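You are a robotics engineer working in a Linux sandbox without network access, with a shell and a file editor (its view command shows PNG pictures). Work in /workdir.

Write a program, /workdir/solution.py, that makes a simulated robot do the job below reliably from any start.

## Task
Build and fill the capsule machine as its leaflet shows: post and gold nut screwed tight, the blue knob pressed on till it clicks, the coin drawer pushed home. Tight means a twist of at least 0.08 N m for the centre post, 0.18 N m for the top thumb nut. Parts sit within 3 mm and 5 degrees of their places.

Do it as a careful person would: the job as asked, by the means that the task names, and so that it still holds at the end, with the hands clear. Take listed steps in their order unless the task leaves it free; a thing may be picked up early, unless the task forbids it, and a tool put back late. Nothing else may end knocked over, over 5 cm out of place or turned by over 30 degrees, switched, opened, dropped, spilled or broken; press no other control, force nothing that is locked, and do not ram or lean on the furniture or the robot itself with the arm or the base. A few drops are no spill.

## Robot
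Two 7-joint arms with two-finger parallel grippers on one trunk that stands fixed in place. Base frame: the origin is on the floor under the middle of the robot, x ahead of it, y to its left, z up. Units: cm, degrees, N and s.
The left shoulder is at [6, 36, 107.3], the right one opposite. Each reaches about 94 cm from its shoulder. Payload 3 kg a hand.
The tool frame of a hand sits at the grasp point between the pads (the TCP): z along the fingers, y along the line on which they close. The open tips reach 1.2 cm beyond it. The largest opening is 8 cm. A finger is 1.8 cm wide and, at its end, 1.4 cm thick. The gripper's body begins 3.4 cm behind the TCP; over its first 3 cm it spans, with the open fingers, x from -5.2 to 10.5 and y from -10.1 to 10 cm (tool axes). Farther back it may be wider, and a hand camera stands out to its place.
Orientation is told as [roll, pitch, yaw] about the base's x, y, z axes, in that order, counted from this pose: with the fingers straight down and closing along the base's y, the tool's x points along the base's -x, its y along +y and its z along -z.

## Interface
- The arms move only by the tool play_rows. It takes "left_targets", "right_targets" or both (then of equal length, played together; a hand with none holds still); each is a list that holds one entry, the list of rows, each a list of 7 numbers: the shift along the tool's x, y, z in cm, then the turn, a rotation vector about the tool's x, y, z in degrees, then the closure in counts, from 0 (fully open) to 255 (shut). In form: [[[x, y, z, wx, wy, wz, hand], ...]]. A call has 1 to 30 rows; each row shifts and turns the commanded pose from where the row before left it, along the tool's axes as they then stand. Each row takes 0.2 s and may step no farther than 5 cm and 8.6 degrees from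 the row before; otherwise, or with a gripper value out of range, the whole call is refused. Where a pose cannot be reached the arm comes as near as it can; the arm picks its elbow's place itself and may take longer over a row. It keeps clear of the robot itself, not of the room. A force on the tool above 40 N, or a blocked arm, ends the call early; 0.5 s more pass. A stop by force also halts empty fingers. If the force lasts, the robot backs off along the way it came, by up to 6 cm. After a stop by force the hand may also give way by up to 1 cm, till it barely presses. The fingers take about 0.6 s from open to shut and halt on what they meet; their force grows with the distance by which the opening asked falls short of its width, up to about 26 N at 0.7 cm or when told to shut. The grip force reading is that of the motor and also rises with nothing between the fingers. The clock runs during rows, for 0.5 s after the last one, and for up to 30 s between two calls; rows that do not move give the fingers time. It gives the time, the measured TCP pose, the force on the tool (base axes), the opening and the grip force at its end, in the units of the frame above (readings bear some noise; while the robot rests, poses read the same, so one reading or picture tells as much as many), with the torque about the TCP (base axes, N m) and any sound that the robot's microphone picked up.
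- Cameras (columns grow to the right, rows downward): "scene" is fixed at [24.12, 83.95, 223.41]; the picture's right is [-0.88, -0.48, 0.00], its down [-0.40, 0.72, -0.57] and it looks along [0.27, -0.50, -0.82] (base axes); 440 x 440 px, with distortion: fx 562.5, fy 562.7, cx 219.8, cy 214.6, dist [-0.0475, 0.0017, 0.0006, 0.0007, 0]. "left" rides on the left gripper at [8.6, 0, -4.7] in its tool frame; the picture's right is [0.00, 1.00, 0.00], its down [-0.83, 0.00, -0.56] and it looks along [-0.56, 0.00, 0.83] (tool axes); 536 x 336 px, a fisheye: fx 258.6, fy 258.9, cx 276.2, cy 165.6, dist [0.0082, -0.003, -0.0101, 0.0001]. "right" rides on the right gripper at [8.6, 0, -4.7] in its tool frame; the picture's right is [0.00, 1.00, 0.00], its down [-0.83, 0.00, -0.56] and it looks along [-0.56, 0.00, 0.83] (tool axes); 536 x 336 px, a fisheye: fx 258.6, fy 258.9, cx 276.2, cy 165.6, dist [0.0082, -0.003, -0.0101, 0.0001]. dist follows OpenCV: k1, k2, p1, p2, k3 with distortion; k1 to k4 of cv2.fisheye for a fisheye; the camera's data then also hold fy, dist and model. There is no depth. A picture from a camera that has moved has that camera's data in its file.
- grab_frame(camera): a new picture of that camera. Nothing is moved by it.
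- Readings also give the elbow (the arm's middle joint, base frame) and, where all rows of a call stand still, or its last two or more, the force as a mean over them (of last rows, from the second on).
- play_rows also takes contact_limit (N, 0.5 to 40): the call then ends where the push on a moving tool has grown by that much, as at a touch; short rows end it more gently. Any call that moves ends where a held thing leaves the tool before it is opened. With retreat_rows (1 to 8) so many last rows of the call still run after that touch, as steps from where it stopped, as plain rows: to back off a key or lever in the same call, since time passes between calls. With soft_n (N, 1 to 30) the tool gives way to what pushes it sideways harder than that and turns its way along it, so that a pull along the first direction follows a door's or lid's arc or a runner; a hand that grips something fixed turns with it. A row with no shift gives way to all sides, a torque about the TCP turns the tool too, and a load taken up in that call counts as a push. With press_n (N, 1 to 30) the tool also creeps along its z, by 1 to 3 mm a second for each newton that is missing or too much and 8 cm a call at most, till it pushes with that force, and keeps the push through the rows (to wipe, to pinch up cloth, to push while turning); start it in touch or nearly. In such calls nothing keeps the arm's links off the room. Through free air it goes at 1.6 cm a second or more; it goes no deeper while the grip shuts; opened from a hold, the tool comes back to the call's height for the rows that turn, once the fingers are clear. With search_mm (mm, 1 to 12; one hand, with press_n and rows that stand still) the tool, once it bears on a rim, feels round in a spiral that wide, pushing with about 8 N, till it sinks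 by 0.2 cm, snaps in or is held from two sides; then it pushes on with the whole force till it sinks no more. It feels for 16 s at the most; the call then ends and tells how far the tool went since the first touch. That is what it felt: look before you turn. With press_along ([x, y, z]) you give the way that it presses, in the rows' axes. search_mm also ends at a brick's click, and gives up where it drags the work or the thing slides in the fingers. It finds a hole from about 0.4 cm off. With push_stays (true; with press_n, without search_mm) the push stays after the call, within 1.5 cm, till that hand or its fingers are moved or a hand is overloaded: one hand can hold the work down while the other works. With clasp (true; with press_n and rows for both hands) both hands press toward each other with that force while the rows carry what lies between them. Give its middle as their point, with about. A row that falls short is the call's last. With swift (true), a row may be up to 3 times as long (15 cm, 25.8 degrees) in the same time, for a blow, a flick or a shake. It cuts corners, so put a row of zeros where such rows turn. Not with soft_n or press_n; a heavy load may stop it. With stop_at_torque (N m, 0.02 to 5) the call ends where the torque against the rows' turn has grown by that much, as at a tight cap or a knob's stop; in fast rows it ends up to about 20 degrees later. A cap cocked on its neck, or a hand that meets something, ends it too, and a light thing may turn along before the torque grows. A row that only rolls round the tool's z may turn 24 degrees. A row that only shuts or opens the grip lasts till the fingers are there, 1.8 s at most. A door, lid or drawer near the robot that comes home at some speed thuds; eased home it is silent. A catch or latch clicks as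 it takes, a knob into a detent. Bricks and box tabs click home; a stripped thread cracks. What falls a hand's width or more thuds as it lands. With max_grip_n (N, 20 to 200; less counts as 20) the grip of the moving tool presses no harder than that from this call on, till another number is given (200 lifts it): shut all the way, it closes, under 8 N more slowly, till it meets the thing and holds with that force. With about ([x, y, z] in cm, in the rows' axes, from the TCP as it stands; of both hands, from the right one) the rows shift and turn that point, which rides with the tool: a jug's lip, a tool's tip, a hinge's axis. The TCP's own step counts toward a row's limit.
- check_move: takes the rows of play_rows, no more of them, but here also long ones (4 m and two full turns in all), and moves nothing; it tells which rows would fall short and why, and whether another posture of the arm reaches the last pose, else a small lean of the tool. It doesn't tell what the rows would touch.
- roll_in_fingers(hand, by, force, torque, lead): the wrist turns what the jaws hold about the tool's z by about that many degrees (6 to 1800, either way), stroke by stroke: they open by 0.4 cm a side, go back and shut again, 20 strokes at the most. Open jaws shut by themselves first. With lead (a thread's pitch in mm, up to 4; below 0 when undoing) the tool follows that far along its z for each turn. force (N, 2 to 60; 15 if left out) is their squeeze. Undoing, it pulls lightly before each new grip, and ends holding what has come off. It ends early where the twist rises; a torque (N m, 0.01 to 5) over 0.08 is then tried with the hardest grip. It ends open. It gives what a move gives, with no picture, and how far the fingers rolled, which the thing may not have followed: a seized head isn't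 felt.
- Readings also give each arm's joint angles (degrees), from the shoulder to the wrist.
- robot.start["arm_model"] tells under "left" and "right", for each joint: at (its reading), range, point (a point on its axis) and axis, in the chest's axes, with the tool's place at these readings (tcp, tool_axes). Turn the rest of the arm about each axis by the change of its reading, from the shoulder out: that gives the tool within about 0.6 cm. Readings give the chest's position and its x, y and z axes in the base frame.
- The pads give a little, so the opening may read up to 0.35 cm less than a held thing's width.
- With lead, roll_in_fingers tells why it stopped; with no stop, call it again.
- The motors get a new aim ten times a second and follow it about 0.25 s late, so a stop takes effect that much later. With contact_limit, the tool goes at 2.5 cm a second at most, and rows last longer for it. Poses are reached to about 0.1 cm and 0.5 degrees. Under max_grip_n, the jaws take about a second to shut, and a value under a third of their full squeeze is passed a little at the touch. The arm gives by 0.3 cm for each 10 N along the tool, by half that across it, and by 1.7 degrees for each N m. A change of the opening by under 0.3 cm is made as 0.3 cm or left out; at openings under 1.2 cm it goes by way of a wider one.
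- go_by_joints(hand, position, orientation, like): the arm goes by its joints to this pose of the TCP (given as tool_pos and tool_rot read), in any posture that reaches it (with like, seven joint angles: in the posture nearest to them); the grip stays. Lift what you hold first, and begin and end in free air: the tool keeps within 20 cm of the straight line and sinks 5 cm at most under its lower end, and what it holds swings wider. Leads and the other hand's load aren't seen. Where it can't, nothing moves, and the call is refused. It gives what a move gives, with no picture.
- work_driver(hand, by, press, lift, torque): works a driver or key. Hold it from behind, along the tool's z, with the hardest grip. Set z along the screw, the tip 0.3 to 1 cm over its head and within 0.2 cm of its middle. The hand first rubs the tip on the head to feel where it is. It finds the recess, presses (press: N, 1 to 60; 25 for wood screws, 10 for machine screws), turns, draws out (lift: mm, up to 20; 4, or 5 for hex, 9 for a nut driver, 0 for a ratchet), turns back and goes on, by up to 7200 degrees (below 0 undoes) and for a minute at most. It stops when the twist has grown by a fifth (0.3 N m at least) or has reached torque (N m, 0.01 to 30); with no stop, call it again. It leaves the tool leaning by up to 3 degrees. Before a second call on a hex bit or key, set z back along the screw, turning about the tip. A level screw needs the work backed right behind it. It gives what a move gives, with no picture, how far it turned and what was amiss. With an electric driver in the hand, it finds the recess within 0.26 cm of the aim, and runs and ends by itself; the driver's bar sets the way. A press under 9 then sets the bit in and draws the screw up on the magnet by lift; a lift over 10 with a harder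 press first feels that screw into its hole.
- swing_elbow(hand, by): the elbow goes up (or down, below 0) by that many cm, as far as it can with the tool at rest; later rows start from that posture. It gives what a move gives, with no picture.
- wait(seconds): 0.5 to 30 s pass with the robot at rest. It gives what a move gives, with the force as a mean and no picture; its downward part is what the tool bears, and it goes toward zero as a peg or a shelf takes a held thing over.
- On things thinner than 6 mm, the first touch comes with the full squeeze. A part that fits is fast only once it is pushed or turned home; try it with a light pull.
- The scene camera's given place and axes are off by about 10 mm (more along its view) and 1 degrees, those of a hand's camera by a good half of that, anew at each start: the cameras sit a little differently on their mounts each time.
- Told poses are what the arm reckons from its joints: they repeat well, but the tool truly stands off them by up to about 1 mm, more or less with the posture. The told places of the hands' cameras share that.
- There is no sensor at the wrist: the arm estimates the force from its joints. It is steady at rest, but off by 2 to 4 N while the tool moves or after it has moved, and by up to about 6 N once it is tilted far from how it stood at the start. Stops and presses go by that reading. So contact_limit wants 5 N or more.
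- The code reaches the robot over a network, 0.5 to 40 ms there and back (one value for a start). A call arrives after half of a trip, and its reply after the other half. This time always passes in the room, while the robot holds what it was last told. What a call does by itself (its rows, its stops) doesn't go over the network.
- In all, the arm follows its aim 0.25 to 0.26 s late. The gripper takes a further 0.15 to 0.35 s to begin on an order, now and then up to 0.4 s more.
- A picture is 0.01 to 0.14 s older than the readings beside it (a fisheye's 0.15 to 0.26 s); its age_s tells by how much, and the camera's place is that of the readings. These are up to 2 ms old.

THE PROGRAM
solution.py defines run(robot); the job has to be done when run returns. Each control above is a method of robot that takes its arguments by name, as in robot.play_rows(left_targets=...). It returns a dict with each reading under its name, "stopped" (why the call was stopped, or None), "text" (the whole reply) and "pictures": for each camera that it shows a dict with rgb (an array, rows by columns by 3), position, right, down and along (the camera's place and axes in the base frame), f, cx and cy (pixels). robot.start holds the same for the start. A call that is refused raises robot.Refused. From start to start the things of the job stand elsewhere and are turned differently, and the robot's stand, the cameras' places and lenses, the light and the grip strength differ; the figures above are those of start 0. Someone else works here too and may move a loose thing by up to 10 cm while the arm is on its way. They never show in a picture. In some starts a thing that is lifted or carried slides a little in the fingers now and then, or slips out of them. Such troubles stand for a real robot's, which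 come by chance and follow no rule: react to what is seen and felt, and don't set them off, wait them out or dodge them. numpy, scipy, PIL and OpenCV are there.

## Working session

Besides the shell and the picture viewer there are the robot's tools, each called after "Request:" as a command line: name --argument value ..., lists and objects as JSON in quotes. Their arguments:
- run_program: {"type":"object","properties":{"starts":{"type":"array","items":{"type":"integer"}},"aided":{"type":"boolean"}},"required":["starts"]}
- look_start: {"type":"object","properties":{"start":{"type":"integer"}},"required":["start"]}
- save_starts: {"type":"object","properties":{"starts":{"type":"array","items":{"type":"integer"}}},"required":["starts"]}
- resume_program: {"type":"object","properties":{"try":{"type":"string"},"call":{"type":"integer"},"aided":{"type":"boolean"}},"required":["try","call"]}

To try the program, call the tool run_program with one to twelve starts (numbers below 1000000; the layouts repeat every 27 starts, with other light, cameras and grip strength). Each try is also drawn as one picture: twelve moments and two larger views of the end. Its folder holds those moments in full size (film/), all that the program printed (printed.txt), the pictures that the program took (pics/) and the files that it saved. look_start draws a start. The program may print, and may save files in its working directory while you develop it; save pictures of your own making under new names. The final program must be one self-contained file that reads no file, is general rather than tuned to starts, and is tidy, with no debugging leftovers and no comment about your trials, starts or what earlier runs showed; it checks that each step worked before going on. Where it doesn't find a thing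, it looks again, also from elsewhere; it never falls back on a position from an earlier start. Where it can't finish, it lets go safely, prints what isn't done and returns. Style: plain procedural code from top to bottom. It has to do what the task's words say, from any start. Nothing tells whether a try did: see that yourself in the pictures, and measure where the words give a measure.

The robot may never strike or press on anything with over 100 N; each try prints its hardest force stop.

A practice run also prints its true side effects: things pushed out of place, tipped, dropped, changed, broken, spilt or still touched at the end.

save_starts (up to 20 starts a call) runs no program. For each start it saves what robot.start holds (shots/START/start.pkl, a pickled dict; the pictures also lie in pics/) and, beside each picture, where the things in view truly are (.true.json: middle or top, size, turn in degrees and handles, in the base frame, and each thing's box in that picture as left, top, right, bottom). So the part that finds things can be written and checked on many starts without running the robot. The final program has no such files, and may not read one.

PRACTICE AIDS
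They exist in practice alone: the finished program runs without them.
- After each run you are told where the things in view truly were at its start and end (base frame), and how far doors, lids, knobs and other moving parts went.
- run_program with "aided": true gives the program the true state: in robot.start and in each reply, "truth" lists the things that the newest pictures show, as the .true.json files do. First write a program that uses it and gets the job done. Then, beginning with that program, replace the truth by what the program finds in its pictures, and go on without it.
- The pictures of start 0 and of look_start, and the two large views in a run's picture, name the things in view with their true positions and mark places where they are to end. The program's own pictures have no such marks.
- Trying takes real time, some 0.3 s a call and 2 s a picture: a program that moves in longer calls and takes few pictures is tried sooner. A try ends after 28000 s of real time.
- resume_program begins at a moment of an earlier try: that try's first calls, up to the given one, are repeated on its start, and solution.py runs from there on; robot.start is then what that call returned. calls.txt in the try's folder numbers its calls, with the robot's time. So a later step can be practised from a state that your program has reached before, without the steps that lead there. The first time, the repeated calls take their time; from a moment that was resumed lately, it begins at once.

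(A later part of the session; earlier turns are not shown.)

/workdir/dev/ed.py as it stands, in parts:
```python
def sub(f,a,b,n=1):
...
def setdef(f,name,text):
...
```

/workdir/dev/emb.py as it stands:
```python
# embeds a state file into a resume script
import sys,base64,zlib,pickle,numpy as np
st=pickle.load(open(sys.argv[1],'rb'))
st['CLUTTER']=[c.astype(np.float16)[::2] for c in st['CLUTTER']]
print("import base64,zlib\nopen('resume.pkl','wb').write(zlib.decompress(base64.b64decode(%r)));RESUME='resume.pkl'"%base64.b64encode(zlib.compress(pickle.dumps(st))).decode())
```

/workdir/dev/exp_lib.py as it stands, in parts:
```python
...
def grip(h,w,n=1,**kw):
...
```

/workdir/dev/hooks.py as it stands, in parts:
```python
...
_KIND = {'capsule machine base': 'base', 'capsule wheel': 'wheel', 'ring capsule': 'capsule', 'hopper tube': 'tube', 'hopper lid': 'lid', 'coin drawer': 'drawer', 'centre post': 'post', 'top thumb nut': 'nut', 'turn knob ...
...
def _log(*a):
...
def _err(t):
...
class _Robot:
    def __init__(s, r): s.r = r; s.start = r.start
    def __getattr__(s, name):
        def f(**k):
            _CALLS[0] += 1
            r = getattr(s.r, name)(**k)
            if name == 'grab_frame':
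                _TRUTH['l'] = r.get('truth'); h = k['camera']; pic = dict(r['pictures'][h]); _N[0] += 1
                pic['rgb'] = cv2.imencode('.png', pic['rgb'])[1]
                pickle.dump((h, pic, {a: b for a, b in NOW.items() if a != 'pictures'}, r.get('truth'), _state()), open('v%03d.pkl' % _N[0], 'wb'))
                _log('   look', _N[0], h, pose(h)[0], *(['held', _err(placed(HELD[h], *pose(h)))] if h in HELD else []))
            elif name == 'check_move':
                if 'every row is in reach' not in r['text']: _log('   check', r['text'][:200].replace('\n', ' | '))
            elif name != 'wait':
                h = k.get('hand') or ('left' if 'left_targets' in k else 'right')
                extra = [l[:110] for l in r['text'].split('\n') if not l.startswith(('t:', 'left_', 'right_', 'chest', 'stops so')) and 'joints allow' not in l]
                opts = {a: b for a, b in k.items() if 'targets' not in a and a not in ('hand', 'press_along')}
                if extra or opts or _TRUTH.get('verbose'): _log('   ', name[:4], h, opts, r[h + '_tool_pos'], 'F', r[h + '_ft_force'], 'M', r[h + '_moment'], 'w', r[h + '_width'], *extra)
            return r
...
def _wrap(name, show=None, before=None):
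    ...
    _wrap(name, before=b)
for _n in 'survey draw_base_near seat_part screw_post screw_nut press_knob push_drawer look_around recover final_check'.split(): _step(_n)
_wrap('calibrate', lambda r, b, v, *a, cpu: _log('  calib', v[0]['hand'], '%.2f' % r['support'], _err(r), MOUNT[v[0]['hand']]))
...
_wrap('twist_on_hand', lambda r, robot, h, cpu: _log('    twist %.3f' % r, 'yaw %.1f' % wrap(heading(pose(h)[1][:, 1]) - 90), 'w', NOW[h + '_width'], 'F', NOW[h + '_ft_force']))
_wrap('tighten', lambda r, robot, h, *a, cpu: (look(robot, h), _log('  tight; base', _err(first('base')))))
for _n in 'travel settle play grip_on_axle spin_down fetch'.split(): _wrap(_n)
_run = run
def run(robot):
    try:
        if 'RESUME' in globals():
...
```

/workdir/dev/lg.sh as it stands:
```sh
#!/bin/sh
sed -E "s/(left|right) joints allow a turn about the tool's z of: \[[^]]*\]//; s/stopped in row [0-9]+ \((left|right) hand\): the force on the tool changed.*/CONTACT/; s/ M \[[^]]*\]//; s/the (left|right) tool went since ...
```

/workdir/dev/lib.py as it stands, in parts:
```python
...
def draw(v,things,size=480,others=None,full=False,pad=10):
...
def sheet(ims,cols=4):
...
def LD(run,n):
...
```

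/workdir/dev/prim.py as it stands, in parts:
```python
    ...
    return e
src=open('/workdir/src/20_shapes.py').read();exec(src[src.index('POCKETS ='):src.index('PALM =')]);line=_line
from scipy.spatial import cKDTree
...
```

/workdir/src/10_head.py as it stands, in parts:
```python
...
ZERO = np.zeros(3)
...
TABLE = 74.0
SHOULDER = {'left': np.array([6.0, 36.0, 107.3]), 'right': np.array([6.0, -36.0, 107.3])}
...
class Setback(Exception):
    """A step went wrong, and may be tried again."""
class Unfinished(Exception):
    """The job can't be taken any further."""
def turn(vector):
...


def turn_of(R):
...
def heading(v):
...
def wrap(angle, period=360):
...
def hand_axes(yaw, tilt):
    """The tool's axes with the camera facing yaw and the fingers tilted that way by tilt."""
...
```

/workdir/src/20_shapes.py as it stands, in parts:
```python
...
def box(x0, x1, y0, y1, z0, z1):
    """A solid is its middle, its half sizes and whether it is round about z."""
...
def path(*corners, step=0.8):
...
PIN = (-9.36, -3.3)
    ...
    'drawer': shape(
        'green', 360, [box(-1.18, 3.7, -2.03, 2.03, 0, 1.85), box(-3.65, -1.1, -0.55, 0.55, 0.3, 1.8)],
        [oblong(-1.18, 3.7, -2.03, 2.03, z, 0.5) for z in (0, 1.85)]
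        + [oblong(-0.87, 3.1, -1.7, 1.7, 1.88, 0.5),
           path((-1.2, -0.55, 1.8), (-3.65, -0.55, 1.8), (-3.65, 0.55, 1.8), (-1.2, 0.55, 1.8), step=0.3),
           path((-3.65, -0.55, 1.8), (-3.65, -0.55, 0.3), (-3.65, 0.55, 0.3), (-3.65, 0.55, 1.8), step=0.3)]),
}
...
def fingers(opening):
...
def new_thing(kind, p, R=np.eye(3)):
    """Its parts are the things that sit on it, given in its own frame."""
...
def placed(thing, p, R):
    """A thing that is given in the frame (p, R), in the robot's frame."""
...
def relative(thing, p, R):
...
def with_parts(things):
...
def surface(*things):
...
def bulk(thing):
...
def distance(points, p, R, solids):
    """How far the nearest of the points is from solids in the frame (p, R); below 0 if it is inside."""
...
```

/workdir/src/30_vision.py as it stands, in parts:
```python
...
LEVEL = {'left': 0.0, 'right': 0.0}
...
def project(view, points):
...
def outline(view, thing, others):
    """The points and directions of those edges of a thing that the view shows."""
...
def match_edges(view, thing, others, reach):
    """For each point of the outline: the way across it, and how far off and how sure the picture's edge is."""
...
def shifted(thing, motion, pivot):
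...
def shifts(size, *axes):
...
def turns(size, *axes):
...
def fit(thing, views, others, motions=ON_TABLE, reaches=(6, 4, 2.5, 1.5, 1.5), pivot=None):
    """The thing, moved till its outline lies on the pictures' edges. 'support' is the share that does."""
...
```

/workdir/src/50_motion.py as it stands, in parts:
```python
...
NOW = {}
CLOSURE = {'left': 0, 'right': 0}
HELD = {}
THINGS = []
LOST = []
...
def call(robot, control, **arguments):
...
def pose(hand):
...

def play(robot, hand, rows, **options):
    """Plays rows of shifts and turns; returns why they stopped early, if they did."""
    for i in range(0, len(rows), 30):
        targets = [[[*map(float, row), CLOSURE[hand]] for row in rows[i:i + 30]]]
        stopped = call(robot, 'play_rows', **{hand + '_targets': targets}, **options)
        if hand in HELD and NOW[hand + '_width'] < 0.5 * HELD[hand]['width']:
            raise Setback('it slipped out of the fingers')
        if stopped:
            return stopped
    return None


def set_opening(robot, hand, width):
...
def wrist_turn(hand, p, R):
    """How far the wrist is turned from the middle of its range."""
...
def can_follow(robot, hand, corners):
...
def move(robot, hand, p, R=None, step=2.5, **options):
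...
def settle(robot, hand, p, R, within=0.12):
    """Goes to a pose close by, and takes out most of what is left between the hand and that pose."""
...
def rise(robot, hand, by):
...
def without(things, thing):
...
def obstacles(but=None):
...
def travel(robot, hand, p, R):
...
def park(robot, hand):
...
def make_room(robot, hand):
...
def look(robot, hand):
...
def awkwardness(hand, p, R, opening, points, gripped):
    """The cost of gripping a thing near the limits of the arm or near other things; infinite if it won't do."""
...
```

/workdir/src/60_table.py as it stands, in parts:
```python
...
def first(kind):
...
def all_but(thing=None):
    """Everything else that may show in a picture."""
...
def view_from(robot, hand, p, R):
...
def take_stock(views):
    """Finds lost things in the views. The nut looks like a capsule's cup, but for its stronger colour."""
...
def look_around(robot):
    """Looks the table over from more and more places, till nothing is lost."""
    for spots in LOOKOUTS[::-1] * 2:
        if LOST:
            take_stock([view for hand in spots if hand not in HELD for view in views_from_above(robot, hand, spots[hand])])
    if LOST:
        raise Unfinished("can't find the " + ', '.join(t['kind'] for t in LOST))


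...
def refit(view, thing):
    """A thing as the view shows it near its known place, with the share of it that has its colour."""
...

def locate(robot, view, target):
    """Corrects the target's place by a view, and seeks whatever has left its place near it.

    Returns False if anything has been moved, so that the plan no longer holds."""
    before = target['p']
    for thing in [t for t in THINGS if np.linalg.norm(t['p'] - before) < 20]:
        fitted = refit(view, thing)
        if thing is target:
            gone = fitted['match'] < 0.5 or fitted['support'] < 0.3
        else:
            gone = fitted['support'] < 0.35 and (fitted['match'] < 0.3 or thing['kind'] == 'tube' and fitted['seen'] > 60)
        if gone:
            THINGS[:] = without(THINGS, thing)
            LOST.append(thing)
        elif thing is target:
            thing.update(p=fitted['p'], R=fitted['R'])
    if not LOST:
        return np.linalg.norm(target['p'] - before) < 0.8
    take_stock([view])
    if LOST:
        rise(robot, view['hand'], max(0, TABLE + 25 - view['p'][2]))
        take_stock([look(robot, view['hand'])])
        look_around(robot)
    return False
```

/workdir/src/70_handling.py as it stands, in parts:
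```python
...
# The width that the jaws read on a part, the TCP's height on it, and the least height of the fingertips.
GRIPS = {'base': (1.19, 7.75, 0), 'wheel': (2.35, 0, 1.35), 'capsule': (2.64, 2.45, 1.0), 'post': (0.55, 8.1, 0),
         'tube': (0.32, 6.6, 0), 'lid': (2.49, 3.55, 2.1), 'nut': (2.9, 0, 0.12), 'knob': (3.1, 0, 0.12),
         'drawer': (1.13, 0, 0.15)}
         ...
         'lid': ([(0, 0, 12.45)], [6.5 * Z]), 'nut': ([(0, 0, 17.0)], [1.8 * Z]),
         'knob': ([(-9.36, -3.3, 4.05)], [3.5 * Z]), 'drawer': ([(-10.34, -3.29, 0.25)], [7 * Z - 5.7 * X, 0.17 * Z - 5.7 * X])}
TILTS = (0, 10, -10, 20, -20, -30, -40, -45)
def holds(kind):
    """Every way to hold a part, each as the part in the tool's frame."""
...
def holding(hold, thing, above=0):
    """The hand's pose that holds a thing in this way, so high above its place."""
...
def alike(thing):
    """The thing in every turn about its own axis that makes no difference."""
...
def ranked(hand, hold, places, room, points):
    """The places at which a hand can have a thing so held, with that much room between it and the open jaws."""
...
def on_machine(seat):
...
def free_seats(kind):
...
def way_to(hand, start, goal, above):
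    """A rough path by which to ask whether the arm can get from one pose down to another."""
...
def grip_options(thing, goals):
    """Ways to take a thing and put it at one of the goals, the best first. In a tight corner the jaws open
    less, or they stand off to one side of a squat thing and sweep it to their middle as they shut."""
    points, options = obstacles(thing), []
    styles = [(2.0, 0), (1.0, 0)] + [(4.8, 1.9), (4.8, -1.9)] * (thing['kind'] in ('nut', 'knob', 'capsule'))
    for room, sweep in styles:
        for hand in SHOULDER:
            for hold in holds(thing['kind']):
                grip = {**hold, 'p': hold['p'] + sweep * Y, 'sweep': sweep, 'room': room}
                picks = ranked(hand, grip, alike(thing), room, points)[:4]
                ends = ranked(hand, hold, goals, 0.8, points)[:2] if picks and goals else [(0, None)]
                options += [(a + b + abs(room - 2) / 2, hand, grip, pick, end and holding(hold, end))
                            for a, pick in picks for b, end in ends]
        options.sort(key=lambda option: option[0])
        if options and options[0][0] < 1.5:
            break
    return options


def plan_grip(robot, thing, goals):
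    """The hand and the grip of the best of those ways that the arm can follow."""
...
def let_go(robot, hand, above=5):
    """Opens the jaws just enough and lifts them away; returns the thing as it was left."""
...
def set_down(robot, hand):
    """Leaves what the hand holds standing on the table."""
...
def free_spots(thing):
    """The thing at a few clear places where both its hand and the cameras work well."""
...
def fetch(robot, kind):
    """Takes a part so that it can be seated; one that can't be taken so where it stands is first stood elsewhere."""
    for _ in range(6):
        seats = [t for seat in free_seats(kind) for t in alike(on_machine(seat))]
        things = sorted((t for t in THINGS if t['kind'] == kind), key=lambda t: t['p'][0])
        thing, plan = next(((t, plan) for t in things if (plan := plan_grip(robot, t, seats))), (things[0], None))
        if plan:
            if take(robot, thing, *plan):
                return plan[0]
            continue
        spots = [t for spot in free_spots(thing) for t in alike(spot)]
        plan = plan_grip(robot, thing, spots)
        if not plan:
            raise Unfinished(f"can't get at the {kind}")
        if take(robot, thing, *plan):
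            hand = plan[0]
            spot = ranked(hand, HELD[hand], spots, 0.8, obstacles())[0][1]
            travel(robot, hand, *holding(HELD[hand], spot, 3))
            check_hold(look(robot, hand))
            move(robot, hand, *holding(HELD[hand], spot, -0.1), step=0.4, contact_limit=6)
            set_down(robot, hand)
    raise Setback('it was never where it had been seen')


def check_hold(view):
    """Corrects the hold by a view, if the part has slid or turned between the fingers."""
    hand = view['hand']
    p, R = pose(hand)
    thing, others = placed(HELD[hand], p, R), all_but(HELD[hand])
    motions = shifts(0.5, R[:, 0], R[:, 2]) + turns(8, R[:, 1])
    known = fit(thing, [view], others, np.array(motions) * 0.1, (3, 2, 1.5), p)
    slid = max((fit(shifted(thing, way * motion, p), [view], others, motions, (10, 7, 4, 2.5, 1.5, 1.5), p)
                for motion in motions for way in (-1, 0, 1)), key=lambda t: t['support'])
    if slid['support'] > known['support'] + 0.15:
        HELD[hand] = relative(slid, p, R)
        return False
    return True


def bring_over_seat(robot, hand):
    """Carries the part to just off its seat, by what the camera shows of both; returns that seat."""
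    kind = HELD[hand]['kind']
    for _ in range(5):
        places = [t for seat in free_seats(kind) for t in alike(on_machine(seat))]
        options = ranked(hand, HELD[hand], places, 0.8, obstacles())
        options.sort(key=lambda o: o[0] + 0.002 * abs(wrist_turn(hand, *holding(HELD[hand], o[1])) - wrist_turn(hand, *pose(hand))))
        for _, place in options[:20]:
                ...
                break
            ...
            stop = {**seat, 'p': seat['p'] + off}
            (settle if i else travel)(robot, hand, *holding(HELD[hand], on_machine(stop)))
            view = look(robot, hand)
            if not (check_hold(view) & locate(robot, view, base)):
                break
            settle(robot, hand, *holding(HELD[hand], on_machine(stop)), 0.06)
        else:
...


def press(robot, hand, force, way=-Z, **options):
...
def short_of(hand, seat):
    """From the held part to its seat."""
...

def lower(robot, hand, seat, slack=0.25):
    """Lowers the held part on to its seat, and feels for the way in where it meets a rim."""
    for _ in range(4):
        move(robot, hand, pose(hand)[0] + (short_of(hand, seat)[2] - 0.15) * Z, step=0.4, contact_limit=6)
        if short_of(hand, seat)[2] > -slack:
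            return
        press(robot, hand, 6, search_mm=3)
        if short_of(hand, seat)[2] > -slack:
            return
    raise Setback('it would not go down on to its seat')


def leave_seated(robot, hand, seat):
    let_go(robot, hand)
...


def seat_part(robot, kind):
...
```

```bash
cd /workdir; python3 - <<'EOF'
exec(open('/workdir/dev/ed.py').read())
f='20_shapes.py'
sub(f,"""           path((-1.2, -0.55, 1.8), (-3.65, -0.55, 1.8), (-3.65, 0.55, 1.8), (-1.2, 0.55, 1.8), step=0.3),
           path((-3.65, -0.55, 1.8), (-3.65, -0.55, 0.3), (-3.65, 0.55, 0.3), (-3.65, 0.55, 1.8), step=0.3)]),""",
"""           path((-1.2, -0.55, 1.8), (-3.63, -0.55, 1.77), (-3.63, 0.55, 1.77), (-1.2, 0.55, 1.8), step=0.3),
           path((-3.63, -0.55, 1.7), (-3.63, -0.55, 0.22), (-3.63, 0.55, 0.22), (-3.63, 0.55, 1.7), step=0.3)]),""")
sub(f,"box(-3.65, -1.1, -0.55, 0.55, 0.3, 1.8)","box(-3.63, -1.1, -0.55, 0.55, 0.22, 1.78)")

f='60_table.py'
setdef(f,'locate','''
def locate(robot, view, target):
    """Corrects the target's place by a view, and seeks whatever has left its place near it.

    Returns False if anything has been moved, so that the plan no longer holds."""
    before = target['p']
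    for thing in [t for t in THINGS if np.linalg.norm(t['p'] - before) < 20]:
        fitted = refit(view, thing)
        if thing is target:
            gone = fitted['match'] < 0.45 or fitted['support'] < 0.4
        else:
            gone = fitted['support'] < 0.35 and (fitted['match'] < 0.45 or thing['kind'] == 'tube' and fitted['seen'] > 90)
        if gone:
            THINGS[:] = without(THINGS, thing)
            LOST.append(thing)
        elif thing is target:
            thing.update(p=fitted['p'], R=fitted['R'])
    if not LOST:
        return np.linalg.norm(target['p'] - before) < 0.8
    take_stock([view])
    if LOST:
        rise(robot, view['hand'], max(0, TABLE + 25 - view['p'][2]))
        take_stock([look(robot, view['hand'])])
        look_around(robot)
    return False
''')

f='70_handling.py'
sub(f,"'wheel': (2.35, 0, 1.35)","'wheel': (2.18, 0, 1.35)")
sub(f,"'nut': (2.9, 0, 0.12), 'knob': (3.1, 0, 0.12)","'nut': (2.9, 0, 0.15), 'knob': (3.08, 0, 0.15)")
sub(f,"""'knob': ([(-9.36, -3.3, 4.05)], [3.5 * Z]), 'drawer': ([(-10.34, -3.29, 0.25)], [7 * Z - 5.7 * X, 0.17 * Z - 5.7 * X])}""",
"""'knob': ([(*PIN, 4.05)], [3.5 * Z]),
         'drawer': ([(-10.34, -3.29, 0.26)], [7 * Z - 5.7 * X, 0.17 * Z - 5.7 * X])}""")
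sub(f,"""        for hand in SHOULDER:
            for hold in holds""","""        for hand in free_hands():
            for hold in holds""")
setdef(f,'take','''
def reach_down(robot, hand, p, R):
    """Lowers open jaws round a thing."""
    settle(robot, hand, p + 3.5 * Z, R)
    if move(robot, hand, p, R, step=0.5, contact_limit=8) and pose(hand)[0][2] > p[2] + 0.25:
        raise Setback('the open fingers met something')
    settle(robot, hand, p, R)


def shut_on(robot, hand, width):
    set_opening(robot, hand, 0)
    if abs(NOW[hand + '_width'] - width) > 0.25:
        set_opening(robot, hand, max(width, NOW[hand + '_width']) + 1)
        raise Setback('the fingers did not close on it as they should')


def take(robot, thing, hand, grip):
    """Grips a thing where it stands. Returns False if things have been moved, so that a new plan is needed."""
    set_opening(robot, hand, grip['width'] + grip['room'])
    if not locate(robot, view_from(robot, hand, *holding(grip, thing, 7)), thing):
        return False
    reach_down(robot, hand, *holding(grip, thing))
    shut_on(robot, hand, grip['width'])
    held = relative(thing, *pose(hand))
    held['p'][1] = grip['p'][1] - grip['sweep']
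    HELD[hand] = {**held, 'width': NOW[hand + '_width']}
    THINGS[:] = without(THINGS, thing)
    return True
''')
setdef(f,'fetch','''
def stand_aside(robot, hand):
    """Stands what the hand holds at a clear place on the table."""
    spots = [t for spot in free_spots(placed(HELD[hand], *pose(hand))) for t in alike(spot)]
    for _, spot in ranked(hand, HELD[hand], spots, 0.8, obstacles()):
        if can_follow(robot, hand, way_to(hand, pose(hand), holding(HELD[hand], spot), 3)):
            travel(robot, hand, *holding(HELD[hand], spot, 3))
            check_hold(look(robot, hand))
            move(robot, hand, *holding(HELD[hand], spot, -0.1), step=0.4, contact_limit=6)
            return set_down(robot, hand)
    raise Setback('there is no place to put it down')


def fetch(robot, kind):
    """Returns a hand that holds the part. One that can't be taken where it stands in a way that
    lets it be seated is first stood elsewhere."""
    for _ in range(7):
        for hand in HELD:
            if HELD[hand]['kind'] == kind:
                return hand
        seats = [t for seat in free_seats(kind) for t in alike(on_machine(seat))]
        things = sorted((t for t in THINGS if t['kind'] == kind), key=lambda t: t['p'][0])
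        thing, plan = next(((t, plan) for t in things if (plan := plan_grip(robot, t, seats))), (things[0], None))
        if plan:
            take(robot, thing, *plan)
            continue
        plan = plan_grip(robot, thing, [t for spot in free_spots(thing) for t in alike(spot)])
        if not plan:
            raise Unfinished(f"can't get at the {kind}")
        if take(robot, thing, *plan):
            stand_aside(robot, plan[0])
    raise Setback('it was never where it had been seen')
''')
setdef(f,'check_hold','''
def check_hold(view):
    """Corrects the hold by a view; returns False if the part has slid or turned between the fingers."""
    hand = view['hand']
    p, R = pose(hand)
    thing, others = placed(HELD[hand], p, R), all_but(HELD[hand])
    best = fit(thing, [view], others, shifts(0.1, Z) + shifts(0.02, R[:, 1]), (3, 2, 1.5), p)
    for motions in shifts(0.4, Z), shifts(0.4, R[:, 0], R[:, 2]) + turns(8, R[:, 1]):
        if best['support'] < 0.6:
            guesses = [shifted(thing, amount * motion, p) for motion in motions for amount in (-2, -1, 0, 1, 2)]
            slid = max((fit(t, [view], others, motions, (7, 4, 2.5, 1.5, 1.5), p) for t in guesses), key=lambda t: t['support'])
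            if slid['support'] > best['support'] + 0.2:
                best = slid
    if np.linalg.norm(best['p'] - thing['p']) < 0.13 and np.linalg.norm(turn_of(best['R'].T @ thing['R'])) < 2:
        return True
    HELD[hand] = relative(best, p, R)
    return False
''')
sub(f,"""            (settle if i else travel)(robot, hand, *holding(HELD[hand], on_machine(stop)))
""","""            if i == 0:
                travel(robot, hand, *holding(HELD[hand], on_machine(stop)))
            elif move(robot, hand, *holding(HELD[hand], on_machine(stop)), step=0.5, contact_limit=8):
                raise Setback('it met something on its way in')
""")
sub(f,"""            if not (check_hold(view) & locate(robot, view, base)):
                break
""","""            if not locate(robot, view, base):
                raise Setback('things have been moved')
            if not check_hold(view) and i:
                break
""")
setdef(f,'lower','''
def lower(robot, hand, seat, slack=0.25):
    """Lowers the held part on to its seat, and feels for the way in where it meets a rim."""
    for _ in range(3):
        move(robot, hand, pose(hand)[0] + (short_of(hand, seat)[2] - 0.15) * Z, step=0.4, contact_limit=6)
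        if short_of(hand, seat)[2] < -slack and check_hold(look(robot, hand)):
            press(robot, hand, 6, search_mm=3)
        if np.linalg.norm(short_of(hand, seat)[:2]) > 0.55:
            break
        if short_of(hand, seat)[2] > -slack:
            return
    raise Setback('it would not go down on to its seat')
''')
setdef(f,'leave_seated','''
def sits(view, seat):
    """Whether the view shows a part on that seat."""
    base = first('base')
    fitted = fit({**base, 'parts': base['parts'] + [seat]}, [view], all_but(base))
    if fitted['support'] > 0.6:
        base.update(p=fitted['p'], R=fitted['R'])
    part = fit(on_machine(seat), [view], all_but(), shifts(0.1, X, Y) + shifts(0.03, Z), (4, 2.5, 1.5, 1.5))
    return part['support'] > 0.5 and np.linalg.norm(part['p'] - on_machine(seat)['p']) < 0.3


def leave_seated(robot, hand, seat):
    part = let_go(robot, hand)
    for _ in range(2):
        if sits(look(robot, hand), seat):
            first('base')['parts'].append(seat)
            return
        rise(robot, hand, 4)
    LOST.append(part)
    raise Setback('it does not sit where it should')
''')
f='50_motion.py'
sub(f,"def play(robot","""def free_hands():
    return [hand for hand in SHOULDER if hand not in HELD]


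def has_slipped(hand):
    return hand in HELD and NOW[hand + '_width'] < 0.5 * HELD[hand]['width']


def play(robot""")
sub(f,"        if hand in HELD and NOW[hand + '_width'] < 0.5 * HELD[hand]['width']:\n","        if has_slipped(hand):\n")
sub('60_table.py',"for hand in spots if hand not in HELD for view","for hand in spots for view")
EOF
cat > src/80_steps.py <<'EOF'
# ---------------------------------------------------------------- the steps

def seated(kind):
    return next((part for part in first('base')['parts'] if part['kind'] == kind), None)


def place_cost(base, shift, points):
    """How badly the base would stand: out of the arms' reach, in the way to the nut, or close to other things."""
    p, nut = base['p'] + shift, first('nut')['p']
    right, left, far = (np.linalg.norm((q - SHOULDER[hand])[:2]) for q, hand in ((p, 'right'), (p, 'left'), (nut, 'left')))
    to_nut, gap = (distance(q, p, base['R'], bulk(base)) for q in (nut[None], points))
    return (2 * max(0, right - 78) + 0.5 * max(0, left - 83) + max(0, np.clip(5 + 1.2 * (far - 82), 6, 11.5) - to_nut)
            + 10 * max(0, 1.3 - gap) + 0.3 * np.linalg.norm(shift) + 2 * max(0, 69 - p[0]))


def draw_base_near(robot):
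    """Moves the base by a few cm if the arms need that to work on it and behind it."""
    for _ in range(4):
        base = first('base')
        points = obstacles(base)
        points = points[np.linalg.norm(points - base['p'], axis=1) < 24]
        shift = min((r * turn(a * Z) @ X for r in range(8) for a in range(0, 360, 15)), key=lambda s: place_cost(base, s, points))
        if place_cost(base, shift, points) > place_cost(base, ZERO, points) - 1:
            return
        plan = plan_grip(robot, base, [{**base, 'p': base['p'] + shift}])
        if not plan:
            return
        if take(robot, base, *plan):
            hand = plan[0]
            p, R = pose(hand)
            rise(robot, hand, 0.6)
            move(robot, hand, p + shift + 0.6 * Z, R, step=0.5)
            move(robot, hand, p + shift, R, step=0.3)
            set_down(robot, hand)


def seat_wheel(robot):
    draw_base_near(robot)
    seat_part(robot, 'wheel')


def grip_on_axle(robot, kind, width, height, tilts, sweep):
    """Brings open jaws round the post or the nut, with room to turn them clockwise by sweep. Returns the hand."""
    for _ in range(5):
        base, part, options = first('base'), seated(kind), []
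        rest = {**base, 'parts': [t for t in base['parts'] if t['kind'] not in (kind, 'post')]}
        points = np.vstack([obstacles(base), surface(rest)])
        for hand in SHOULDER:
            for tilt in tilts:
                hold = relative(new_thing(kind, ZERO), height * Z, hand_axes(0, tilt))
                for place in alike(on_machine(part)):
                    start = holding(hold, place)
                    poses = [start, (start[0], turn(-sweep * Z) @ start[1])]
                    cost = sum(awkwardness(hand, p, R, width + 1.5, points, place) for p, R in poses)
                    options.append((cost + 0.002 * abs(wrist_turn(hand, *start) - wrist_turn(hand, *pose(hand))), hand, poses))
        for cost, hand, poses in sorted(options, key=lambda option: option[0])[:30]:
            make_room(robot, hand)
            if cost < np.inf and can_follow(robot, hand, way_to(hand, pose(hand), poses[0], 7) + poses[1:]):
                break
        else:
            raise Setback('no hand can get at it')
        p, R = poses[0]
        set_opening(robot, hand, width + 1.5)
        if locate(robot, view_from(robot, hand, p + 4 * Z, R), base):
            reach_down(robot, hand, np.r_[base['p'][:2], p[2]], R)
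            return hand
    raise Setback('the machine would not stay in its place')


def spin_down(robot, hand, most, force, torque):
    """Screws what is between the jaws down; returns whether it took up that torque."""
    rolled, tight = 0, False
    for _ in range(10):
        stopped = call(robot, 'roll_in_fingers', hand=hand, by=min(most - rolled, 1800), force=force, torque=torque, lead=1)
        CLOSURE[hand] = int(255 * (1 - NOW[hand + '_width'] / 8))
        rolled += NOW['fingers rolled']
        tight = 'torque asked for' in (stopped or '')
        if stopped or rolled > most - 10:
            break
    rise(robot, hand, 4)
    return tight


def twist_on_hand(robot, hand):
    readings = []
    for _ in range(3):
        call(robot, 'wait', seconds=0.5)
        readings.append(NOW[hand + '_moment'][2])
    return np.mean(readings)


def spin_post(robot):
    spin_down(robot, grip_on_axle(robot, 'post', 0.55, 7.15, [0], 0), 1400, 15, 0.05)
    seated('post')['p'][2] = 8.55


def tighten_post(robot):
    """The post's thin end slips in the jaws, so the last turn is given on its sleeve. It is tight when the
    heavy base begins to turn along, or when the sleeve keeps slipping under a firm twist."""
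    GRIPS['base'] = (1.55, 11.8, 0)
    draw_base_near(robot)
    hand = grip_on_axle(robot, 'post', 1.55, 3.25, [-40, -45], 30)
    base, (p, R), firm = first('base'), pose(hand), 0
    for _ in range(16):
        shut_on(robot, hand, 1.55)
        before = refit(look(robot, hand), base)['R'][:, 0]
        for _ in range(5):
            play(robot, hand, [np.r_[ZERO, -3 * pose(hand)[1][2]]] * 2)
            fitted = refit(look(robot, hand), base)
            along = wrap(heading(before) - heading(fitted['R'][:, 0]))
            if along > 1.5:
                break
        base.update(p=fitted['p'], R=fitted['R'])
        loaded = twist_on_hand(robot, hand)
        set_opening(robot, hand, 2.6)
        firm = firm + 1 if loaded - twist_on_hand(robot, hand) > 0.1 else 0
        if along > 1.5 or firm == 2:
            return rise(robot, hand, 8)
        move(robot, hand, np.r_[base['p'][:2], p[2]], R)
    raise Setback('it does not get tight')


def screw_nut(robot):
    nut = seated('nut')
    for torque in 0.28, 0.28, 0.22:
        hand = grip_on_axle(robot, 'nut', 2.9, 1.2, [0], 0)
        tight = spin_down(robot, hand, 2700, 60, torque)
        view = look(robot, hand)
        locate(robot, view, first('base'))
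        others = [t for t in with_parts(all_but()) if t['kind'] != 'nut']
        fits = [fit(on_machine(new_thing('nut', z * Z)), [view], [{**t, 'parts': []} for t in others], shifts(0.3, Z)) for z in (16.4, 17)]
        nut['p'] = (max(fits, key=lambda t: t['support'])['p'][2] - TABLE) * Z
        if tight and nut['p'][2] < 16.55:
            return
    raise Setback('it does not get tight')


def press_knob(robot):
    hand = fetch(robot, 'knob')
    seat = bring_over_seat(robot, hand)
    lower(robot, hand, seat, 0.6)
    for force in 10, 15, 20, 25, 30:
        press(robot, hand, force)
        if 'click' in NOW['text']:
            break
    leave_seated(robot, hand, seat)


def push_drawer(robot):
    hand = fetch(robot, 'drawer')
    seat = bring_over_seat(robot, hand)
    way = first('base')['R'][:, 0]
    for limit in 6, 8:
        move(robot, hand, pose(hand)[0] + (short_of(hand, seat) @ way + 0.3) * way, step=0.3, contact_limit=limit)
        look(robot, hand)
    leave_seated(robot, hand, seat)


def recover(robot):
    """Gets the hands clear after a setback, and finds what they have lost."""
    for hand in SHOULDER:
        if has_slipped(hand):
            LOST.append(placed(HELD.pop(hand), *pose(hand)))
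        if hand not in HELD:
            set_opening(robot, hand, max(NOW[hand + '_width'], 1.5))
        if pose(hand)[0][2] < TABLE + 22:
            rise(robot, hand, min(12, TABLE + 24 - pose(hand)[0][2]))
            if LOST:
                take_stock([look(robot, hand)])
    look_around(robot)


def attempt(robot, step, *arguments):
    for tries in range(6):
        try:
            if tries:
                recover(robot)
            return step(robot, *arguments)
        except (Setback, robot.Refused) as setback:
            reason = setback
    raise Unfinished(reason)


def withdraw(robot):
    """Puts down whatever is still held, and takes the hands clear."""
    for hand in SHOULDER:
        try:
            if hand in HELD and not has_slipped(hand):
                make_room(robot, hand)
                stand_aside(robot, hand)
            HELD.pop(hand, None)
            set_opening(robot, hand, max(NOW[hand + '_width'], 1.5))
            park(robot, hand)
        except (Setback, Unfinished, robot.Refused) as trouble:
            print(f'The {hand} hand could not be taken clear: {trouble}')


STEPS = [('look the table over', survey), ('put the wheel on the axle', seat_wheel),
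         *[(f'put in capsule {n}', seat_part, 'capsule') for n in (1, 2, 3, 4)],
         ('put the post on the stud', seat_part, 'post'), ('screw the post down', spin_post),
         ('tighten the post', tighten_post), ('put the tube in', seat_part, 'tube'),
         ('put the lid on', seat_part, 'lid'), ('put the nut on', seat_part, 'nut'), ('screw the nut tight', screw_nut),
         ('press the knob on', press_knob), ('push the drawer home', push_drawer)]


def run(robot):
    NOW.update(robot.start)
    for i, (_, step, *arguments) in enumerate(STEPS):
        try:
            attempt(robot, step, *arguments)
        except Unfinished as reason:
            print(f'Stopped: {reason}. Not done: ' + ', '.join(name for name, *_ in STEPS[i:]))
            break
    else:
        print('The machine is built and filled.')
    withdraw(robot)
EOF
python3 - <<'EOF'
exec(open('/workdir/dev/ed.py').read())
f='/workdir/dev/hooks.py'
sub(f,"s.r = r; s.start = r.start","s.r = r; s.start = r.start; s.Refused = r.Refused")
sub(f,"'survey draw_base_near seat_part screw_post screw_nut press_knob push_drawer look_around recover final_check'","'survey draw_base_near seat_part spin_post tighten_post screw_nut press_knob push_drawer look_around recover withdraw stand_aside'")
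sub(f,"_wrap('tighten', lambda r, robot, h, *a, cpu: (look(robot, h), _log('  tight; base', _err(first('base')))))\n","""_wrap('tighten_post', lambda r, robot, cpu: _log('  tight; base', _err(first('base'))))
_wrap('screw_nut', lambda r, robot, cpu: _log('  nut at', seated('nut')['p'], _err(on_machine(seated('nut')))))
_wrap('sits', lambda r, v, s, cpu: r or _log('  !sits not', _err(on_machine(s))))
""")
sub(f,"'travel settle play grip_on_axle spin_down fetch'","'travel settle play grip_on_axle spin_down fetch reach_down shut_on attempt'")
sub(f,"_run = run\n","_run = run\nSTEPS[:] = [(n, globals()[f.__name__], *a) for n, f, *a in STEPS]\n")
sub(f,"            r = getattr(s.r, name)(**k)\n","""            try: r = getattr(s.r, name)(**k)
            except s.Refused as e: _log('!! refused', name, str(e)[:200]); raise
""")
sub(f,"'tube'","'tube'")
EOF
cat > /tmp/r2.py <<'EOF'
def _T(robot,*ks):
    t=robot.r.grab_frame(camera='scene')['truth']+robot.r.grab_frame(camera='left')['truth']
    _log('TRUTH',{(u['name'][-6:],*u['centre'],u['yaw'],u['tilt']) for u in t if _KIND.get(u['name']) in ks})
def resumed(robot):
    CLOSURE['right']=112;CLOSURE['left']=int(255*(1-NOW['left_width']/8))
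    LEVEL.update(right=0.106,left=0.036)
    seated('nut')['p'][2] = 16.4
    screw_nut(robot)
    _TRUTH['verbose']=1
    press_knob(robot);_T(robot,'knob','base')
    push_drawer(robot);_T(robot,'drawer','base')
EOF
python3 dev/emb.py runs/016_start1/state473.pkl > /tmp/e.py; cat /tmp/e.py /tmp/r2.py > /tmp/r.py; dev/mk.sh /tmp/r.py; python3 dev/undef.py 2>&1 | tail -15
```

```text
1471 solution.py
undefined []
unused ['lean']
dup set()
long [311, 454, 1057, 1072, 1168, 1201, 1277]
```

Request:
resume_program --try "016_start1" --call 492 --aided true

```text
start 1: the program ran to its end; ended at 1040 s after 57 calls; force stops 0; side effects: lucky coins is still touched; picture: runs/018_start1/film.png
truly, at the start (base frame, cm): capsule machine base middle [76.9, -5.3, 78.8], turned -93.0 degrees; capsule wheel middle [66.3, 12.9, 75.2], turned -83.0 degrees; ring capsule middle [59.2, -11.2, 75.7], turned 80.0 degrees; ring capsule middle [72.7, -18.4, 75.7], turned 158.0 degrees; ring capsule middle [72.9, -26.2, 75.7], turned 95.0 degrees; ring capsule middle [63.0, -21.8, 75.7], turned 152.0 degrees; hopper tube middle [83.7, 20.9, 77.6], turned -66.0 degrees; hopper lid middle [83.3, -22.1, 75.9], turned -103.0 degrees; coin drawer middle [67.1, 27.3, 74.9], turned -86.0 degrees; centre post middle [77.5, 34.2, 78.9], turned -123.0 degrees; top thumb nut middle [81.5, 9.0, 74.9], turned -74.0 degrees; turn knob middle [60.9, 34.9, 74.9], turned -81.0 degrees; tall wire hoop middle [79.0, 42.6, 80.3], turned 0.0 degrees; post holder middle [77.5, 34.2, 75.0], turned -123.0 degrees; low wire hoop middle [79.0, 46.1, 78.5], turned 0.0 degrees
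truly, at the end (base frame, cm): capsule machine base middle [67.9, -1.8, 78.8], turned -98.0 degrees; capsule wheel middle [71.0, -2.2, 81.2], turned -97.0 degrees; ring capsule middle [68.4, -4.4, 82.1], turned 45.0 degrees; ring capsule middle [68.9, 0.4, 82.1], turned 152.0 degrees; ring capsule middle [73.7, -0.2, 82.1], turned 132.0 degrees; ring capsule middle [73.1, -4.9, 82.1], turned 120.0 degrees; hopper tube middle [71.0, -2.2, 83.6], turned -88.0 degrees; hopper lid middle [71.1, -2.2, 88.4], turned -81.0 degrees; coin drawer middle [54.8, -3.4, 75.5], turned -96.0 degrees; centre post middle [71.0, -2.2, 87.0], turned -159.0 degrees; top thumb nut middle [71.0, -2.2, 91.3], turned -136.0 degrees; turn knob middle [61.3, -4.3, 78.9], turned 48.0 degrees
```

```bash
cd /workdir; dev/lg.sh runs/018_start1/log.txt 250 | grep -v "refit" | cut -c1-230; grep -E "play" runs/018_start1/log.txt | tail -8 | sed -E "s/(left|right) joints allow[^]]*\]//" | cut -c1-250
```

```text
 941.8 #0 == screw_nut
 945.9 #5    look 1 right [71.09 -2.14 95.63]
 948.9 #8     roll right {'by': 1800, 'force': 60, 'torque': 0.28, 'lead': 1} [71.0, -2.3, 91.43] F [-1.4, 0.1, 1.6] w 4.47 fingers rolled: 37.0 strokes: 2 stopped: the twist at the wrist rose to the torque asked for
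 967.4 #11    look 2 right [70.98 -2.37 95.57]
 967.4 #11   nut at [ 0.    0.   16.39] err [-0.03 -0.14 -0.01]
 967.4 #11 == press_knob
 981.9 #13   plan knob [60.79 35.11 74.  ] left yaw -120 tilt 20 room 2.0 cpu 10.5
 989.3 #17    look 3 left [60.72 35.16 82.59]
 994.1 #20   held w 3.07 off [-0.03  0.   -0.04] err [-0.14  0.14  0.  ]
1000.6 #24    look 4 left [61.18 -4.37 83.21] held err [0.09 0.03 0.07]
1002.1 #26   over seat [-9.36 -3.3   4.05] yaw 8
1002.1 #27     play left {'contact_limit': 6} [61.5, -4.18, 80.41] F [-1.6, -0.5, -1.9] w 3.07 CONTACT
1005.6 #29    look 5 left [61.5  -4.18 80.45] held err [0.11 0.02 0.01]
1005.6 #30     play left {'press_n': 6, 'search_mm': 3} [61.37, -4.19, 79.67] F [-2.2, -0.3, -0.7] w 3.09 went: [-0.11, 0.01, -0.73]  it sank and bears again, or is held from two sides; the commanded pose is now th
1008.4 #30   lowered; short [ 0.1   0.01 -0.12]
1008.4 #31     play left {'press_n': 10} [61.41, -4.23, 79.65] F [-4.9, 2.5, 9.0] w 3.09
1009.9 #32     play left {'press_n': 15} [61.4, -4.24, 79.64] F [-6.7, 4.2, 14.7] w 3.09
1011.4 #33     play left {'press_n': 20} [61.39, -4.23, 79.54] F [-8.5, 5.3, 21.0] w 3.09 heard: snap
1013.0 #34     play left {'press_n': 25} [61.39, -4.23, 79.54] F [-9.5, 6.2, 24.8] w 3.09
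1014.5 #35     play left {'press_n': 30} [61.39, -4.23, 79.54] F [-10.4, 7.0, 28.8] w 3.07
1020.2 #39    look 6 left [61.46 -4.14 83.07]
1020.2 #39   seated knob err [0.22 0.14 0.05] | base err [ 0.19  0.16 -0.02] dyaw 1
1020.2 #39 TRUTH {('e base', 67.9, -1.8, 78.8, -98.0, 0), ('n knob', 61.3, -4.3, 78.9, 48.0, 0)}
1020.2 #39 == push_drawer
1020.2 #40   plan drawer [67.1  27.42 74.  ] left yaw 4 tilt 10 room 2.0 cpu 0.3
1025.6 #44    look 7 left [64.11 27.24 82.42]
1029.8 #47   held w 1.13 off [-0.06  0.   -0.03] err [0.16 0.08 0.02] dyaw 0
1034.9 #51    look 8 left [51.79 -2.91 82.78] held err [ 0.22  0.01 -0.07] dyaw -0
1040.0 #55    look 9 left [51.93 -3.05 75.97] held err [ 0.17  0.02 -0.05] dyaw -0
1040.0 #55   !slid err [-0.25  0.07 -1.  ] dyaw -0 tilt 16/0
1040.0 #55 !! Setback in bring_over_seat the hand can't take it to its seat
1040.0 #55 CRASH Traceback (most recent call last):
  File "solution.py", line 1453, in run
    resumed(_Robot(robot))
    ~~~~~~~^^^^^^^^^^^^^^^
  File "solution.py", line 1471, in resumed
    push_drawer(robot);_T(robot,'drawer','base')
    ~~~~~~~~~~~^^^^^^^
  File "solution.py", line 1409, in f
    r = g(*a, **k)
  File "solution.py", line 1297, in push_drawer
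    seat = bring_over_seat(robot, hand)
  File "solution.py", line 1409, in f
    r = g(*a, **k)
  File "solution.py", line 1077, in bring_over_seat
    raise Setback("the hand can't take it to its seat")
<run_path>.Setback: the hand can't take it to its seat

1020.2 #41     play left {} [61.46, -4.14, 83.04] F [-0.6, 1.3, -0.3] M [-0.02, -0.22, 0.09] w 3.17
1021.7 #42     play left {} [64.12, 27.26, 82.46] F [-2.9, -0.2, -0.6] M [0.02, -0.22, 0.26] w 3.17
1025.6 #45     play left {} [64.29, 27.19, 78.97] F [-1.7, -1.5, -1.4] M [0.19, -0.26, 0.23] w 3.17
1026.6 #46     play left {'contact_limit': 8} [64.22, 27.15, 75.43] F [-1.2, -3.0, -0.7] M [0.39, -0.27, 0.08] w 3.17
1028.7 #47     play left {} [64.22, 27.15, 75.42] F [-0.9, -2.3, -0.6] M [0.36, -0.24, 0.05] w 1.13
1029.8 #49     play left {} [51.78, -2.93, 82.74] F [-1.9, -1.0, -0.1] M [0.07, -0.35, 0.13] w 1.13
1034.9 #52     play left {} [51.86, -3.03, 82.73] F [-1.2, -0.5, -0.4] M [-0.01, -0.3, 0.11] w 1.13
1035.6 #53     play left {'contact_limit': 8} [51.93, -3.04, 75.91] F [-2.5, -1.1, -0.7] M [0.13, -0.19, 0.34] w 1.13
```

View /workdir/runs/018_start1/film.png

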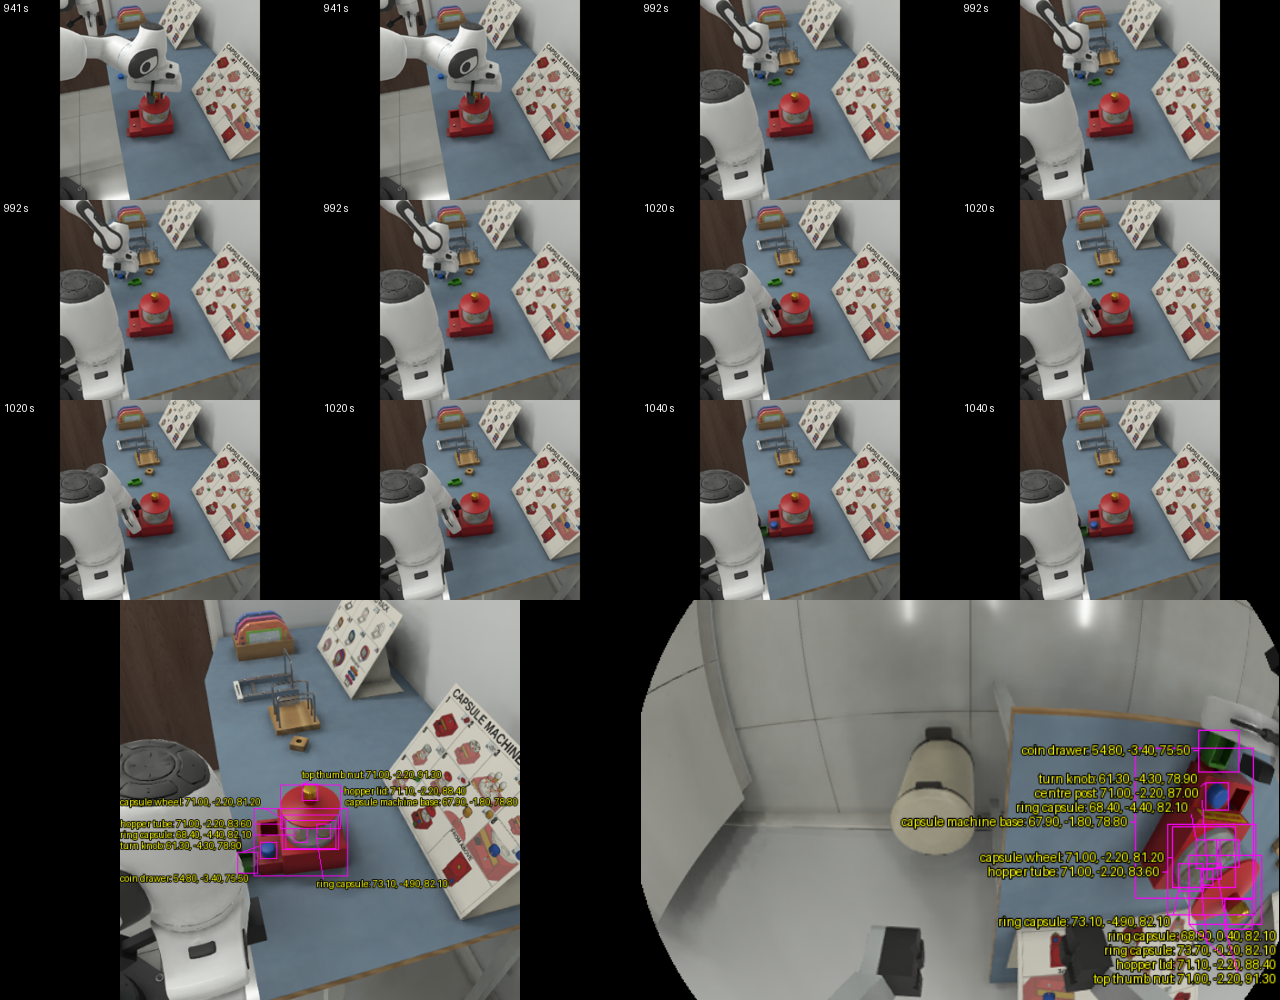

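```bash
cd /workdir; cat > /tmp/b6.py <<'EOF'
exec(open('/workdir/dev/lib.py').read())
ims=[]
for n in (8,9):
    v=LD('018_start1',n);p,R=pose('left');t=placed(HELD['left'],p,R);o=all_but(HELD['left'])
    b=fit(t,[v],o,shifts(0.1,Z)+shifts(0.02,R[:,1]),(3,2,1.5),p);print(b['support'],b['seen'],b['p']-t['p'])
    print(np.c_[(outline(v,b,o)[0]-b['p'])@b['R'],match_edges(v,b,o,4)[2],match_edges(v,b,o,4)[3]] if n==9 else '')
    ims.append(draw(v,[b],600,o,pad=25))
sheet(ims,2)
EOF
python3 /tmp/b6.py
```

```text
0.65 20 [-0.   -0.    0.04]

0.5 20 [-0.   -0.    0.07]
[[ 3.7  -0.67  1.85  1.25  1.  ]
 [ 3.7  -0.22  1.85  1.24  1.  ]
 [ 3.7   0.22  1.85  1.24  1.  ]
 [ 3.7   0.67  1.85  1.28  1.  ]
 [-1.18  0.22  1.85 -0.09  1.  ]
 [-1.18 -0.22  1.85 -0.22  0.8 ]
 [ 3.1  -0.85  1.88  0.14  1.  ]
 [ 3.1  -0.43  1.88  0.19  1.  ]
 [ 3.1  -0.    1.88  0.15  1.  ]
 [ 3.1   0.43  1.88  0.19  1.  ]
 [-0.87 -0.    1.88 -1.33  1.  ]
 [-0.87 -0.43  1.88 -1.31  1.  ]
 [-3.63 -0.36  1.77 -0.3   0.46]
 [-3.63 -0.12  1.77 -0.7   0.25]
 [-3.63  0.12  1.77 -0.67  0.25]
 [-3.63  0.36  1.77 -0.18  0.31]
 [-3.63 -0.36  0.22 -4.13  0.5 ]
 [-3.63 -0.12  0.22 -4.46  0.62]
 [-3.63  0.12  0.22  1.15  0.  ]
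 [-3.63  0.36  0.22 -3.9   0.54]]
```

View /workdir/pics/m.png

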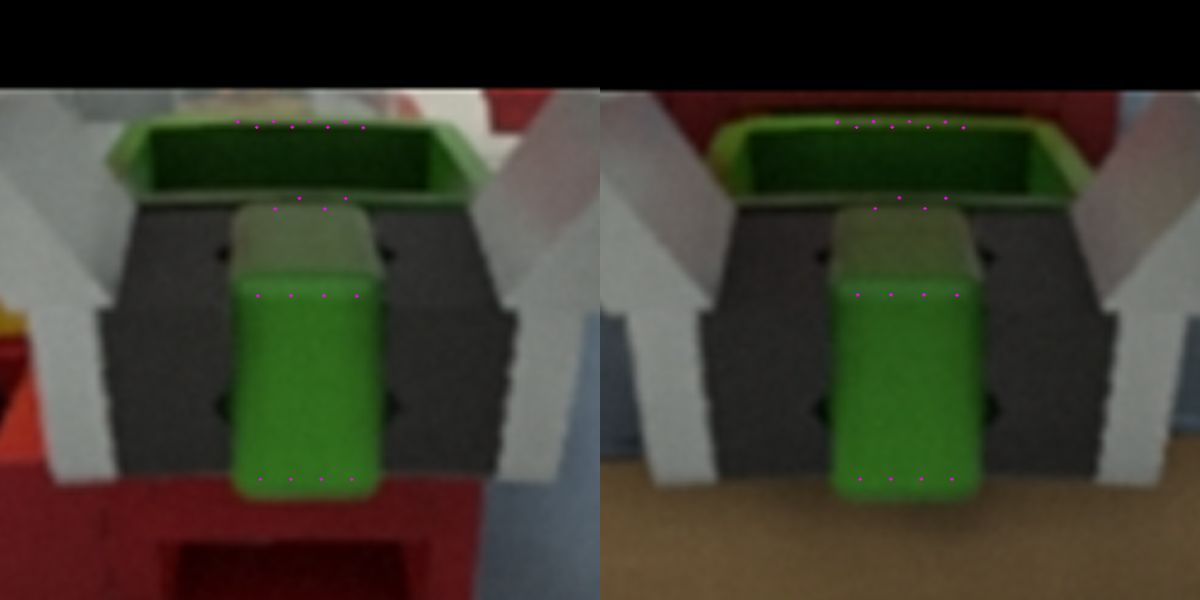

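```bash
cd /workdir; cat > /tmp/b7.py <<'EOF'
exec(open('/workdir/dev/lib.py').read())
def boxes(v,sol,s=3,x0=130,x1=420,y0=170,y1=336):
    im=cv2.resize((v['rgb'][y0:y1,x0:x1]*1.4).clip(0,255).astype(np.uint8),None,fx=s,fy=s,interpolation=cv2.INTER_CUBIC)[...,::-1].copy()
    for (m,h,_),col in zip(sol,[(0,255,0),(0,0,255),(255,0,255)]*2):
        if m[1]<0: continue
        C=np.array([[a,b,c] for a in(-1,1) for b in(-1,1) for c in(-1,1)])
        for i in range(8):
            for j in range(i):
                if np.abs(C[i]-C[j]).sum()==2:
                    q=m+h*np.linspace(C[i],C[j],6);uv=(project(v,q@v['R'].T+v['p'])-[x0,y0]+.5)*s-.5
                    cv2.polylines(im,[np.round(uv*16).astype(np.int32)],False,col,1,cv2.LINE_AA,4)
    return im[::-1,::-1].copy()
ims=[]
for run,n in (('018_start1',8),('018_start1',4),('018_start1',7),('016_start1',48)):
    v=LD(run,n);ims.append(boxes(v,fingers(v['opening'])))
sheet(ims,2)
EOF
python3 /tmp/b7.py
```

```text
(no output)
```

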